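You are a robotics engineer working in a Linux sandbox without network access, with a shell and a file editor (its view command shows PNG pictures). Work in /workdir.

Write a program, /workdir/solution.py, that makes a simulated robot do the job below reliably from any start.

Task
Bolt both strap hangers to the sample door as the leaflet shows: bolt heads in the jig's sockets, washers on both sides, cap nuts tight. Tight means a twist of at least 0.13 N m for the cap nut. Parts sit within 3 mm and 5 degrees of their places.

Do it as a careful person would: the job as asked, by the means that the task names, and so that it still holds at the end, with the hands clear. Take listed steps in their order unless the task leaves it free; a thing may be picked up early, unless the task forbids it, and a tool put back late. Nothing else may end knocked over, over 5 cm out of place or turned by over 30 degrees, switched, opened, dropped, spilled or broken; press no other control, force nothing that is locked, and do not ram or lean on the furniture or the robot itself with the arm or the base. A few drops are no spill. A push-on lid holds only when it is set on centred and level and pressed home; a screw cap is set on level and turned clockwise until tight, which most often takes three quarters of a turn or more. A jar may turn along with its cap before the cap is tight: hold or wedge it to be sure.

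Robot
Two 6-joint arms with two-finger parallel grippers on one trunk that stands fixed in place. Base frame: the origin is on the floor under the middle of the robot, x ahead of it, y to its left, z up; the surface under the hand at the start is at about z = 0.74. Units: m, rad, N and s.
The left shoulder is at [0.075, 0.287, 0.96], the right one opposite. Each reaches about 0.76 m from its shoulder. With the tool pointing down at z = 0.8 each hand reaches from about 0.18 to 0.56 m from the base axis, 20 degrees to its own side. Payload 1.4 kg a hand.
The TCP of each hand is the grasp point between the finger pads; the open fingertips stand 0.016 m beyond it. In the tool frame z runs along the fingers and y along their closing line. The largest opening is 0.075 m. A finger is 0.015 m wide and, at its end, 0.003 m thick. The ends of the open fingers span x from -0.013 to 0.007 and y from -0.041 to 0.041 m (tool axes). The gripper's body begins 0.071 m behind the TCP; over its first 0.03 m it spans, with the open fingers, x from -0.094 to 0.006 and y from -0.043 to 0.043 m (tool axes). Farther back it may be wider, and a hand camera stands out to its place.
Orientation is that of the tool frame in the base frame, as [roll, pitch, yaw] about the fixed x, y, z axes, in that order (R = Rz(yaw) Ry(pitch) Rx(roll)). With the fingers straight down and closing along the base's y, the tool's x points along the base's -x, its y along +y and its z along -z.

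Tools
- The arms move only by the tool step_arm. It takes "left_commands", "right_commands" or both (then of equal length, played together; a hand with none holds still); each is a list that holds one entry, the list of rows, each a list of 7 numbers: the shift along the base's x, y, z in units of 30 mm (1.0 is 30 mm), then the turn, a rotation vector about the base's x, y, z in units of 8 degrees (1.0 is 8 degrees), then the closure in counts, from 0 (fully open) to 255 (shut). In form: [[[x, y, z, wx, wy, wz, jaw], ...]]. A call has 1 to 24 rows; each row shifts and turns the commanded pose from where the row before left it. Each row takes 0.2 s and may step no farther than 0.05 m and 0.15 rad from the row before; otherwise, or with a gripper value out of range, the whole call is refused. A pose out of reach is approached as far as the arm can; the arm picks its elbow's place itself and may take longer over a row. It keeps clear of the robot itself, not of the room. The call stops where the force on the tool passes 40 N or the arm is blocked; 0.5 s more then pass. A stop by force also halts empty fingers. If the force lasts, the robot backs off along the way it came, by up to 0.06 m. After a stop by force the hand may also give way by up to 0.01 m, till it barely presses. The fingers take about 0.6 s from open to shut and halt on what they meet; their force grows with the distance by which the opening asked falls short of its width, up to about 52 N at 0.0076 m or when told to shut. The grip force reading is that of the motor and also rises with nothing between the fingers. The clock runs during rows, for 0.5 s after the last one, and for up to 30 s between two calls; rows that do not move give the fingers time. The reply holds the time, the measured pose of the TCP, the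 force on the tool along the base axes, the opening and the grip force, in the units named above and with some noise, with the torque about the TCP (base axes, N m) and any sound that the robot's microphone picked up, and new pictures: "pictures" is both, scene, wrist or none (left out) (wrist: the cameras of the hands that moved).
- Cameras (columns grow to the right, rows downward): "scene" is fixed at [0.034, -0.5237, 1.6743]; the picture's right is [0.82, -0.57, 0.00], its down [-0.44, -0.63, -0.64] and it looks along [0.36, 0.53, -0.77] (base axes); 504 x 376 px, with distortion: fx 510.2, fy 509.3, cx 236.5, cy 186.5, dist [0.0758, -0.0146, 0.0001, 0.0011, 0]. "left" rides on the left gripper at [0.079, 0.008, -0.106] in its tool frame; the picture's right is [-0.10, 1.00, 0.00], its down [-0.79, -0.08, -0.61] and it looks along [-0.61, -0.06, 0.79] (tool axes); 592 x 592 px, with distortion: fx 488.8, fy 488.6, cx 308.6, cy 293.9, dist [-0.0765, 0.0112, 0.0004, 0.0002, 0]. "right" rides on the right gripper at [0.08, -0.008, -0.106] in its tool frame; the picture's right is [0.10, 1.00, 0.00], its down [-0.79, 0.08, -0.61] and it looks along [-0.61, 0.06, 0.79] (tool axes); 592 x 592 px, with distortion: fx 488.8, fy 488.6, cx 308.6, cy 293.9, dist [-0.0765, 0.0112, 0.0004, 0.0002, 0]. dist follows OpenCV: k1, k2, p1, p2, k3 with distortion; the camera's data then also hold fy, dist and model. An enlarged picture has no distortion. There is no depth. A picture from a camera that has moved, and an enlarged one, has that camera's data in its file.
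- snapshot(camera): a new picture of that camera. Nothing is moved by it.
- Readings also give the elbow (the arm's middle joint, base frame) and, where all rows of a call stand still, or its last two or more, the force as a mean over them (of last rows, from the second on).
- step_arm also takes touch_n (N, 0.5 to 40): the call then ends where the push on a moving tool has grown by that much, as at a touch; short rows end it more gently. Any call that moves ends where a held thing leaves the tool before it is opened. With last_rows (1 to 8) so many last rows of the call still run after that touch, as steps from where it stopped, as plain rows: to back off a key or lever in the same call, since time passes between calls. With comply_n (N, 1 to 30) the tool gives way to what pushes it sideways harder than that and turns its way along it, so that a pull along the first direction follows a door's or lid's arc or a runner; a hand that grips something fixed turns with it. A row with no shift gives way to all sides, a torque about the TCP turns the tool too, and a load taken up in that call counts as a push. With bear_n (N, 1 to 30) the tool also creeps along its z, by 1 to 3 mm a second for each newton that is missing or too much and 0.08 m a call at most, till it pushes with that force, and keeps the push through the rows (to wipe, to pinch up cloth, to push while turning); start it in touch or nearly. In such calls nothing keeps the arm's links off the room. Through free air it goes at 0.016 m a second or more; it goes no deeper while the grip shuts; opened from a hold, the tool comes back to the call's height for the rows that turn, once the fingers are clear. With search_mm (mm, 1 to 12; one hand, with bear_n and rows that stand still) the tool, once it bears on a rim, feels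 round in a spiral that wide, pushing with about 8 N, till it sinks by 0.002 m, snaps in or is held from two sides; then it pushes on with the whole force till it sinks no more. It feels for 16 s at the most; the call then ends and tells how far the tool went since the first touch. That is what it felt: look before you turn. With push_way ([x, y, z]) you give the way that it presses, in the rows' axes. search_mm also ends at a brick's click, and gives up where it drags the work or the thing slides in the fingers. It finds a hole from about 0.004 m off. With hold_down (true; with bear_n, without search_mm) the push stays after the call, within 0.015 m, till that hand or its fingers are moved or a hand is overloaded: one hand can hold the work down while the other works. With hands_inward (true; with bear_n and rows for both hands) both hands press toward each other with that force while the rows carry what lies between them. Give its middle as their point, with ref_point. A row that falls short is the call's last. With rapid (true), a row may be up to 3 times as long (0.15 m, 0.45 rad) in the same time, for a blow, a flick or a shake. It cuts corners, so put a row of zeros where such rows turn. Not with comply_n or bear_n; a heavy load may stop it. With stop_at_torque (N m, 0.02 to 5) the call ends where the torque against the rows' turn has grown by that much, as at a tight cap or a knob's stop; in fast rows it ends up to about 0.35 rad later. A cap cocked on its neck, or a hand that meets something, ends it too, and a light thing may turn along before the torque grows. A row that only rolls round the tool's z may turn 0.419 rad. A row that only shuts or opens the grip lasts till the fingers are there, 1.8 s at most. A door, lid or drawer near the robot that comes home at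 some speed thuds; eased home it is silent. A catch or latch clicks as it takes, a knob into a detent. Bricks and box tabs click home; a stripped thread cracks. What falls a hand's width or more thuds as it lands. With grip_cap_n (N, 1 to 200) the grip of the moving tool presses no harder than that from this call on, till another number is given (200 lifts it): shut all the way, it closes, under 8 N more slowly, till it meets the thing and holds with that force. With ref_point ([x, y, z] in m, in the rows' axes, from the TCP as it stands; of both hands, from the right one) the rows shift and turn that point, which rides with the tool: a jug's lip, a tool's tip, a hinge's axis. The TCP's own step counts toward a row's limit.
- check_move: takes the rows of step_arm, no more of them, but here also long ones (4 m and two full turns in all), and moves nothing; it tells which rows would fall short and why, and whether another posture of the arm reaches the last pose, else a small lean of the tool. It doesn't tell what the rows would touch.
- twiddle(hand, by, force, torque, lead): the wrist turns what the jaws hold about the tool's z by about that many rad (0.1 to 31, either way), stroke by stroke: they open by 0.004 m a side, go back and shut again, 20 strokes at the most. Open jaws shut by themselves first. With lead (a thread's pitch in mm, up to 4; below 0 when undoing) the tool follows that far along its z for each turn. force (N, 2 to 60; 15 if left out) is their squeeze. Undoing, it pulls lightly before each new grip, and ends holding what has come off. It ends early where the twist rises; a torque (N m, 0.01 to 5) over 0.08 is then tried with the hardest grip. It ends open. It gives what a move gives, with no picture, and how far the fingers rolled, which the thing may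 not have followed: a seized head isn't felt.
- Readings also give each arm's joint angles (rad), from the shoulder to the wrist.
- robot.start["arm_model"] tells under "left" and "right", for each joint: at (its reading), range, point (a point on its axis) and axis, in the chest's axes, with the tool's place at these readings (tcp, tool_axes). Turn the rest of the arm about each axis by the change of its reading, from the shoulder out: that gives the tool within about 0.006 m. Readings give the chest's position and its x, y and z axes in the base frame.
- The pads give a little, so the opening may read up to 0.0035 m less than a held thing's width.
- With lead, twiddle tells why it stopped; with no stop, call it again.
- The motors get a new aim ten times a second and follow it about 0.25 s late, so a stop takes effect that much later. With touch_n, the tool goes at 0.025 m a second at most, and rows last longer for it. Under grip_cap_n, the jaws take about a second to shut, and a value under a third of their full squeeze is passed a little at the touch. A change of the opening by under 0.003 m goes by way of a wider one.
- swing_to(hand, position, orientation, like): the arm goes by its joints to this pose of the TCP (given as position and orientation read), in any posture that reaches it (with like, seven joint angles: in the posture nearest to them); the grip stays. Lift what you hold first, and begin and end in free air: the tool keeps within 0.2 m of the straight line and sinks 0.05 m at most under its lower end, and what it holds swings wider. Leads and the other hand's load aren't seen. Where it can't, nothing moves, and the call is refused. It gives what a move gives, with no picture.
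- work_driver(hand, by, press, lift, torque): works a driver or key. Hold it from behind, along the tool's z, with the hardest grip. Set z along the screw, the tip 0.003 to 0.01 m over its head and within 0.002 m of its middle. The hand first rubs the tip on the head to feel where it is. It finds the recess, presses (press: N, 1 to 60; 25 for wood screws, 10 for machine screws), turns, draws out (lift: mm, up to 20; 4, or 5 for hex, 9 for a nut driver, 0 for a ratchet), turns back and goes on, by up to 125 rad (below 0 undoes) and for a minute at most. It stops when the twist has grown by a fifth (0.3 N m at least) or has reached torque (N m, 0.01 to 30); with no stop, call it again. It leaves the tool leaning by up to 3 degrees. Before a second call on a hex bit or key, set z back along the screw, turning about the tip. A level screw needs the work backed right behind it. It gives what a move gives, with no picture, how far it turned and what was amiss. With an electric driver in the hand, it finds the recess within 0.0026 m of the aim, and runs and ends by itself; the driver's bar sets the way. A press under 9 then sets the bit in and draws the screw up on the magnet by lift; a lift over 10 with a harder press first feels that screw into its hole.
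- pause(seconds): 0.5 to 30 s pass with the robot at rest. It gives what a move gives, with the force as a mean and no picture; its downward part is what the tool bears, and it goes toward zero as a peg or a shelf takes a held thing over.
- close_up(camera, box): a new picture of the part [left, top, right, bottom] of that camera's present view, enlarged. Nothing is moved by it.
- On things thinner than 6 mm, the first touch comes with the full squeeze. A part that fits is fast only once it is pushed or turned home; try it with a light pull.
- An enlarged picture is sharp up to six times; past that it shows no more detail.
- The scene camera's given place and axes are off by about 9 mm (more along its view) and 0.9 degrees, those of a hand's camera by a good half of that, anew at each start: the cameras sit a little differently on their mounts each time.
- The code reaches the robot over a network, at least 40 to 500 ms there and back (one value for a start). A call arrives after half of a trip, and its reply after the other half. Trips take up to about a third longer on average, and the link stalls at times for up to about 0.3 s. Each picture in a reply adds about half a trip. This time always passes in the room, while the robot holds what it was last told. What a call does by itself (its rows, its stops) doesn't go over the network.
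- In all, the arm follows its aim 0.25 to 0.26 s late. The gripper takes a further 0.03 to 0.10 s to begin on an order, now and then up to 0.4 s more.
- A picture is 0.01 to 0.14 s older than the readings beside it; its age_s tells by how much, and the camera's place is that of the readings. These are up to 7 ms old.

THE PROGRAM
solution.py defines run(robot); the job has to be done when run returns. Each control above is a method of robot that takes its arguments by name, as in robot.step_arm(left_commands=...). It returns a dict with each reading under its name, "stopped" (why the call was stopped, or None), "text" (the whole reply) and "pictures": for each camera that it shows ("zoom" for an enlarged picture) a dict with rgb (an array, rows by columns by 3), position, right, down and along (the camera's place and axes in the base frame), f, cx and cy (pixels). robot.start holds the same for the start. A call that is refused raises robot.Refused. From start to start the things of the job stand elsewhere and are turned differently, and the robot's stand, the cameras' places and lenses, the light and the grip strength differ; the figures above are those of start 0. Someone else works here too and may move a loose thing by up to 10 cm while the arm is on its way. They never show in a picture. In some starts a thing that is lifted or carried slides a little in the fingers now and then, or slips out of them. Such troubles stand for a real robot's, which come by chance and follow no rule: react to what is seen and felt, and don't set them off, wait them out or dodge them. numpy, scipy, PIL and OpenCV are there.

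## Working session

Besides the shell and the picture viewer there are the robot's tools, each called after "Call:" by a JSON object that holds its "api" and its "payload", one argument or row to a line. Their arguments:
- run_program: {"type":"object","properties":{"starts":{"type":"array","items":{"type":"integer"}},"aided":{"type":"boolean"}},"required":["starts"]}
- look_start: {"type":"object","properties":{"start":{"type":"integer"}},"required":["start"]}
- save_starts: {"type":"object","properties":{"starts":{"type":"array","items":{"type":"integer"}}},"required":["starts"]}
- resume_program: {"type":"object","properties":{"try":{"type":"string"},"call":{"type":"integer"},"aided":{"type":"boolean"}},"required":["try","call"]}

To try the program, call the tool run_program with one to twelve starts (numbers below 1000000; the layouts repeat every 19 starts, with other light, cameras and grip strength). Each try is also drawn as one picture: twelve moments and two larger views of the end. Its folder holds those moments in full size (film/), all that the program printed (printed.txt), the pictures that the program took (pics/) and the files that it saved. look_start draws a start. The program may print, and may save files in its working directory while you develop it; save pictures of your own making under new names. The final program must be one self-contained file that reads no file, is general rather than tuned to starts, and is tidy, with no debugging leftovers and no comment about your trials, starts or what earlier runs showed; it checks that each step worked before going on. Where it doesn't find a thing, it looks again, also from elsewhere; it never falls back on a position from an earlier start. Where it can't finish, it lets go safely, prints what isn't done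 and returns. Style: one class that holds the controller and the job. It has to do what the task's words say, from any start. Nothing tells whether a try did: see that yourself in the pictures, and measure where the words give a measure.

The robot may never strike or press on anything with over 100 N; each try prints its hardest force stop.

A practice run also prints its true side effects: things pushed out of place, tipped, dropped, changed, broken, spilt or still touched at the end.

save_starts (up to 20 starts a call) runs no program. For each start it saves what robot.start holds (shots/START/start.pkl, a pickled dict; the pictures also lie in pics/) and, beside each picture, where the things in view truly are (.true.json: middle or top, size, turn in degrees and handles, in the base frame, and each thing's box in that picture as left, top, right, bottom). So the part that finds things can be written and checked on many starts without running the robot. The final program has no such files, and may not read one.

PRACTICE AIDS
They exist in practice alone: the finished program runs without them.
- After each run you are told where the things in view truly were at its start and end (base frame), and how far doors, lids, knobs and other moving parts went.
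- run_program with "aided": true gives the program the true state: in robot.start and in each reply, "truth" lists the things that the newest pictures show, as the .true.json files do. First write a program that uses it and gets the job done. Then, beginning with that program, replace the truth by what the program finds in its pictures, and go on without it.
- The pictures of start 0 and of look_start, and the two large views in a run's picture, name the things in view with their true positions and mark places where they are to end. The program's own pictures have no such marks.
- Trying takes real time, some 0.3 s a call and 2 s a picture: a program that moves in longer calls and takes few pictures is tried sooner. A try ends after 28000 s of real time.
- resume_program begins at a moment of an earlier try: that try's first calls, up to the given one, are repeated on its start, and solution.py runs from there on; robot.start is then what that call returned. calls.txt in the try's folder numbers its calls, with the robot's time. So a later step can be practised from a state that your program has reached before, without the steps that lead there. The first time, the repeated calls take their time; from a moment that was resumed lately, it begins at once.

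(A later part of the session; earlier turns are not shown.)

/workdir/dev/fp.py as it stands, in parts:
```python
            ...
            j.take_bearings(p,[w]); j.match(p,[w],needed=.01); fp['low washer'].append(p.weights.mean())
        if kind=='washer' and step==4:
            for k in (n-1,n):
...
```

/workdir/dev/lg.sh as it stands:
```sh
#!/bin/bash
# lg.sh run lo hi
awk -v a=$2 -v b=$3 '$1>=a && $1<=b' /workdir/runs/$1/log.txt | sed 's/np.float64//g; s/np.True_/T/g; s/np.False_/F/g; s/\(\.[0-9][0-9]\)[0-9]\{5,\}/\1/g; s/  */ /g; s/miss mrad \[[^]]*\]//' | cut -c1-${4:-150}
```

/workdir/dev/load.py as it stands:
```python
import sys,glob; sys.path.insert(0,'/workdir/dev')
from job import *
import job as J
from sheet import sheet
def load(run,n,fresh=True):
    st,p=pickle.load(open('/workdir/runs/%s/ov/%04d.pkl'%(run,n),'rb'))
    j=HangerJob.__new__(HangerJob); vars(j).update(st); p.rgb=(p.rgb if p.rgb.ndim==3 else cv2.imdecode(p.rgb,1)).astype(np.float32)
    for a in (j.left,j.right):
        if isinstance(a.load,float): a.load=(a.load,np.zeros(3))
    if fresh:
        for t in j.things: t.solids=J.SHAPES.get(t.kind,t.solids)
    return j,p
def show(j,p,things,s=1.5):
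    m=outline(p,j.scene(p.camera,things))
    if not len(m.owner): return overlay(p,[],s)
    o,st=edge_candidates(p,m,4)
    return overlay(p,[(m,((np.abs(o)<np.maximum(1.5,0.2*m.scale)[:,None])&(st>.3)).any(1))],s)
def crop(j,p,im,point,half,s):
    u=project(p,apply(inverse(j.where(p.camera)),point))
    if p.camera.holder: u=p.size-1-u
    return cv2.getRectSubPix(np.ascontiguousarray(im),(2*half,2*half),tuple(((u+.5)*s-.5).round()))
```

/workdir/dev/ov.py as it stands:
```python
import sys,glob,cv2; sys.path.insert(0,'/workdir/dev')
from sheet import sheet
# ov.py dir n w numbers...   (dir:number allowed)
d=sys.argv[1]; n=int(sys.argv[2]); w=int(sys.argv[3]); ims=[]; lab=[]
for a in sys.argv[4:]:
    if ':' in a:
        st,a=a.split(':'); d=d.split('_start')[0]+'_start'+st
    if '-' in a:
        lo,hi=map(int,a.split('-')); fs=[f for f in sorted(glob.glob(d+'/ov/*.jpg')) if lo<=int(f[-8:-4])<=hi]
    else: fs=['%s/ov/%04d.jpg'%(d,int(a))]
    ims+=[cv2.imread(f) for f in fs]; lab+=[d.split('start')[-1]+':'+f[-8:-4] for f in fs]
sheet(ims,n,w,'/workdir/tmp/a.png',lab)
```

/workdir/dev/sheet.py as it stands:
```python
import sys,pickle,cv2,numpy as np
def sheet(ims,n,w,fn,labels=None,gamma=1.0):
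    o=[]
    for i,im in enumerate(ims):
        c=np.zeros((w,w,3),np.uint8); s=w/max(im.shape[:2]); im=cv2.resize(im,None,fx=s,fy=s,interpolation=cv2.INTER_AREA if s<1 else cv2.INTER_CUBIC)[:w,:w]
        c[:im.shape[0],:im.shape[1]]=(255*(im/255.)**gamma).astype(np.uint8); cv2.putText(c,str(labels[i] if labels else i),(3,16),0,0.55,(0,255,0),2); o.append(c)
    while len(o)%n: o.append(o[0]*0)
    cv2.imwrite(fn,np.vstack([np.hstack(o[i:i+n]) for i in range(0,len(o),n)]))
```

```bash
cd /workdir && sed -i "s/if kind=='washer' and step==4:/if kind=='washer' and step==4 and n-1 in pics:/" dev/fp.py && python dev/fp.py
```

```text
('bolt', 0) 48 [1.8  0.09]
('washer', 1) 37 [1.95 2.08]
('door', 2) 8 [1.05 0.15]
('hanger', 3) 23 [2.8  0.29]
('washer', 4) 41 [5.75 0.97]
('nut', 5) 21 [1.63 0.06]
('bolt', 0, 0) [0.74 0.76 0.77 0.78 0.78 0.78 0.79 0.79]
('washer', 1, 0) [0.75 0.76 0.77 0.78 0.78 0.78 0.79 0.79]
('door', 2, -2) [0.76 0.76 0.77 0.77 0.78 0.78 0.78 0.78]
('door', 2, -1) [0.67 0.68 0.68 0.68 0.69 0.69 0.71 0.71]
('door', 2, 0) [0.42 0.48 0.57 0.58 0.61 0.62 0.71 0.75]
fetch ['0.82 0.81 0.81 0.76', '0.81 0.82 0.82 0.82', '0.80 0.82 0.81 0.74', '0.81 0.81 0.81 0.80', '0.72 0.81 0.79 0.81', '0.81 0.81 0.81 0.82', '0.84 0.81 0.81 0.81', '0.26 0.82 0.88 0.80', '0.88 0.80 0.80 0.82', '0.82 0.80 0.81 0.82', '0.87 0.80 0.81 0.30', '0.81 0.78 0.78 0.81', '0.82 0.82 0.82 0.73', '0.83 0.80 0.81 0.82', '0.80 0.76 0.81 0.74', '0.85 0.83 0.83 0.33', '0.72 0.80 0.80 0.79', '0.80 0.78 0.78 0.79']
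('hanger', 3, 0) [0.66 0.68 0.68 0.69 0.7  0.7  0.7  0.7 ]
('hanger', 3, -1) [0.62 0.62 0.63 0.63 0.64 0.65 0.66 0.7 ]
('washer', 4, -1) [0.16 0.19 0.19 0.21 0.21 0.21 0.22 0.22]
('washer', 4, 0) [0.34 0.38 0.4  0.4  0.44 0.45 0.46 0.46]
('nut', 5, -1) [0.47 0.55 0.59 0.61 0.65 0.69 0.71 0.72]
('nut', 5, 0) [0.29 0.65 0.72 0.73 0.76 0.83 0.85 0.85]
FALSE low washer [0.22 0.21 0.21 0.2  0.2  0.2  0.2  0.18 0.18 0.17 0.17 0.17]
FALSE ('nut', -1) [0.29 0.28 0.27 0.26 0.26 0.26 0.25 0.24 0.24 0.24 0.23 0.23]
FALSE ('nut', 0) [0.21 0.18 0.15 0.12 0.12 0.1  0.08 0.05 0.04 0.04 0.03 0.03]
```

```bash
cd /workdir && dev/lg.sh 017_start49 430 452 130; dev/lg.sh 017_start42 419 433 130 | grep -v pulse
```

```text
430 780s RESULT hanger [(21.66), T] [-0.79 -0.27 0.41 -0.23 -0.17 0.2 ]
430 780s FETCH [776.01 343.2 761.91] -17 7 -5.0 0.84
430 780s pic 430 left f1128 finger:0.77 table:0.80 hanger:0.68[-1.1,0.1,-0.3]
431 788s move right 21  mm [ 1.35 -0.18 0.45]
433 797s move left 35  mm [0.83 1.28 2.8 ]
434 797s pic 434 left f489 finger:0.86 table:0.00(no) hanger:0.85[0.4,0.5,0.1]
435 800s move left 7  mm [0.82 2.31 2.38]
436 800s pic 436 left f489 finger:0.81 table:0.00(no) hanger:0.83[0.1,1.9,1.1]
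437 802s pulse [0. 0. 0. 6.1 0. 9.3] -> [ 1.9 -0.3 -2.7 6.8 -0.8 12.6]
437 802s trim 1 [-1. -0.6 -1.8 0.5 -0.1 0.3] -> [-0.9 -1.2 -1.2 -0. -0.4 0.4]
438 802s pic 438 left f489 finger:0.83 table:0.00(no) hanger:0.83[-0.,,0.4,0.,]
439 806s move left 8  mm [1.99 1.42 2.8 ]
440 806s pic 440 left f489 finger:0.83 table:0.00(no) hanger:0.33(no)
441 808s pulse [-3.4 0. 0. 10.6 5.1 6.9] -> [ 0. 0.9 -5.1 19.2 4.6 8.4]
441 808s trim 1 [-1.4 -3.7 -2.6 0.2 0.1 -0.2] -> [-0.5 -3.1 0.2 0.1 -0.8 0. ]
442 811s set_jaws [ 0. -0.6 -15.9 -32.2 4.2 1.6] gap 4.9 grip 12.8
443 811s pic 443 left f489 
445 819s move left 29  mm [4.32 5.58 4.12]
446 819s pic 446 left f489 
447 822s move left 7  mm [2.76 2.62 6.16]
448 823s set_jaws [ 1.6 0.3 0.3 27.7 -2.3 1.6] gap 14.3 grip 1.6
449 825s move left 5  mm [0.68 2.24 1.92]
450 825s pic 450 left f489 
451 829s move left 12  mm [ 0.22 2.26 -0.41]
419 737s RESULT hanger [(30.34), T] [ 0.06 0.29 0.34 0.02 -0.22 -0.09]
419 737s FETCH [790.08 353.88 761.79] 12 12 -5.0 0.95
419 737s pic 419 left f1116 finger:0.72 table:0.80 hanger:0.70[-0.2,-0.,-0.2]
420 744s move right 21  mm [ 0.58 -0.06 -0.88]
422 754s move left 36  mm [ 2.54 -0.23 3.21]
423 754s pic 423 left f489 finger:0.85 table:0.00(no) hanger:0.87[0.3,2.6,2.2]
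424 756s move left 7  mm [ 1.51 -2.4 1.13]
425 756s trim 0 [-1.5 1.5 -1.1 0.1 -0.3 -0. ] -> [-1.5 1.5 -1.1 0.1 -0.3 -0. ]
425 756s pic 425 left f489 finger:0.82 table:0.00(no) hanger:0.80[-0.,-0.3,-0.6]
426 756s pic 426 left f489 finger:0.83 table:0.00(no) hanger:0.81[,0.,,0.,-0.2]
427 760s move left 8  mm [ 2.04 -1.87 3.17]
428 760s pic 428 left f489 finger:0.84 table:0.00(no) hanger:0.30(no)
431 766s trim 3 [-2.1 1.6 -3.3 0.2 -0.2 0.1] -> [-1.4 -0.5 -0.2 0. -1.7 -0.5]
432 768s set_jaws [ 0.3 -1.6 -9.8 4.4 2.4 -1.4] gap 4.6 grip 53.5
433 768s pic 433 left f489 
```

```bash
cd /workdir && python dev/ov.py runs/017_start49 4 400 438 440 443 446 42:426 428 433 40:440 2>&1 | tail -1; dev/lg.sh 017_start40 434 444 100 | grep pic
```

```text
AttributeError: 'NoneType' object has no attribute 'shape'
434 696s pic 434 left f489 finger:0.86 table:0.00(no) hanger:0.81[0.,1.3,1.1]
436 699s pic 436 left f489 finger:0.85 table:0.00(no) hanger:0.81[,0.,-0.1,-0.3]
437 699s pic 437 left f489 finger:0.84 table:0.00(no) hanger:0.81[,0.1,0.1,-0.1]
439 703s pic 439 left f489 finger:0.85 table:0.00(no) hanger:0.82[-0.,,1.2,0.9]
441 706s pic 441 left f489 
444 714s pic 444 left f489 
```

View /workdir/tmp/a.png

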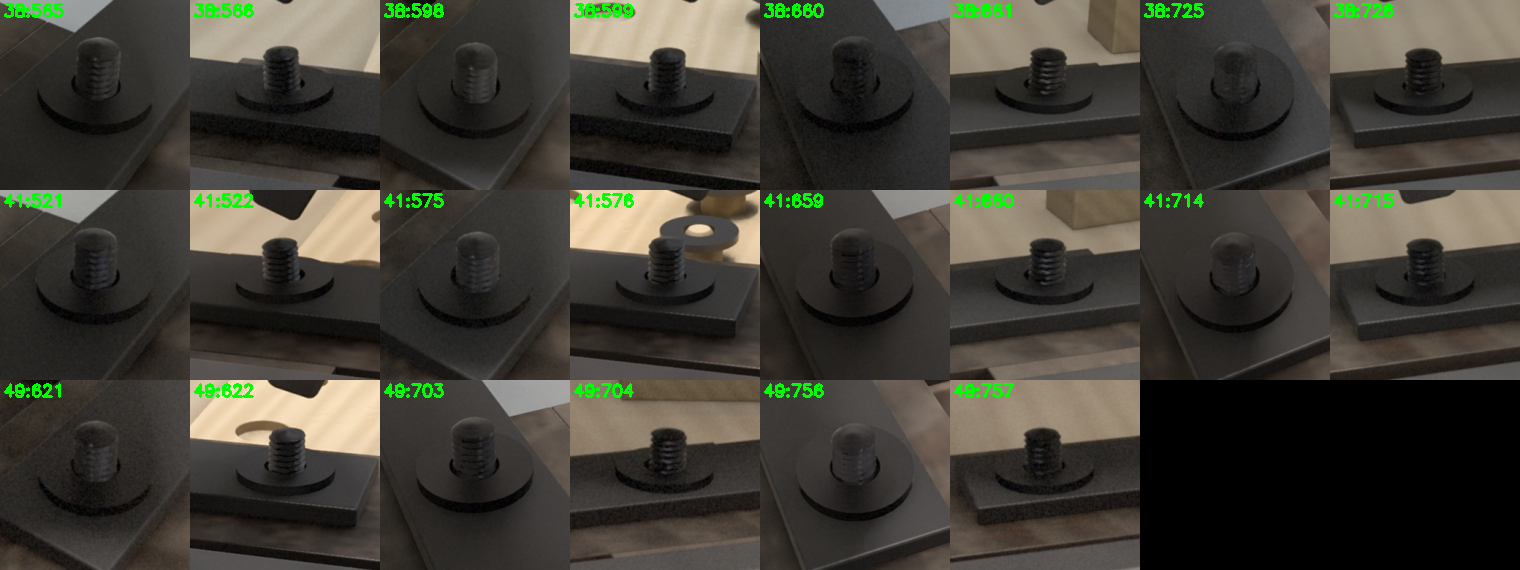

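```bash
cd /workdir && python dev/ov.py runs/017_start49 4 400 438 440 443 446 42:426 428 433 40:439
```

```text
(no output)
```

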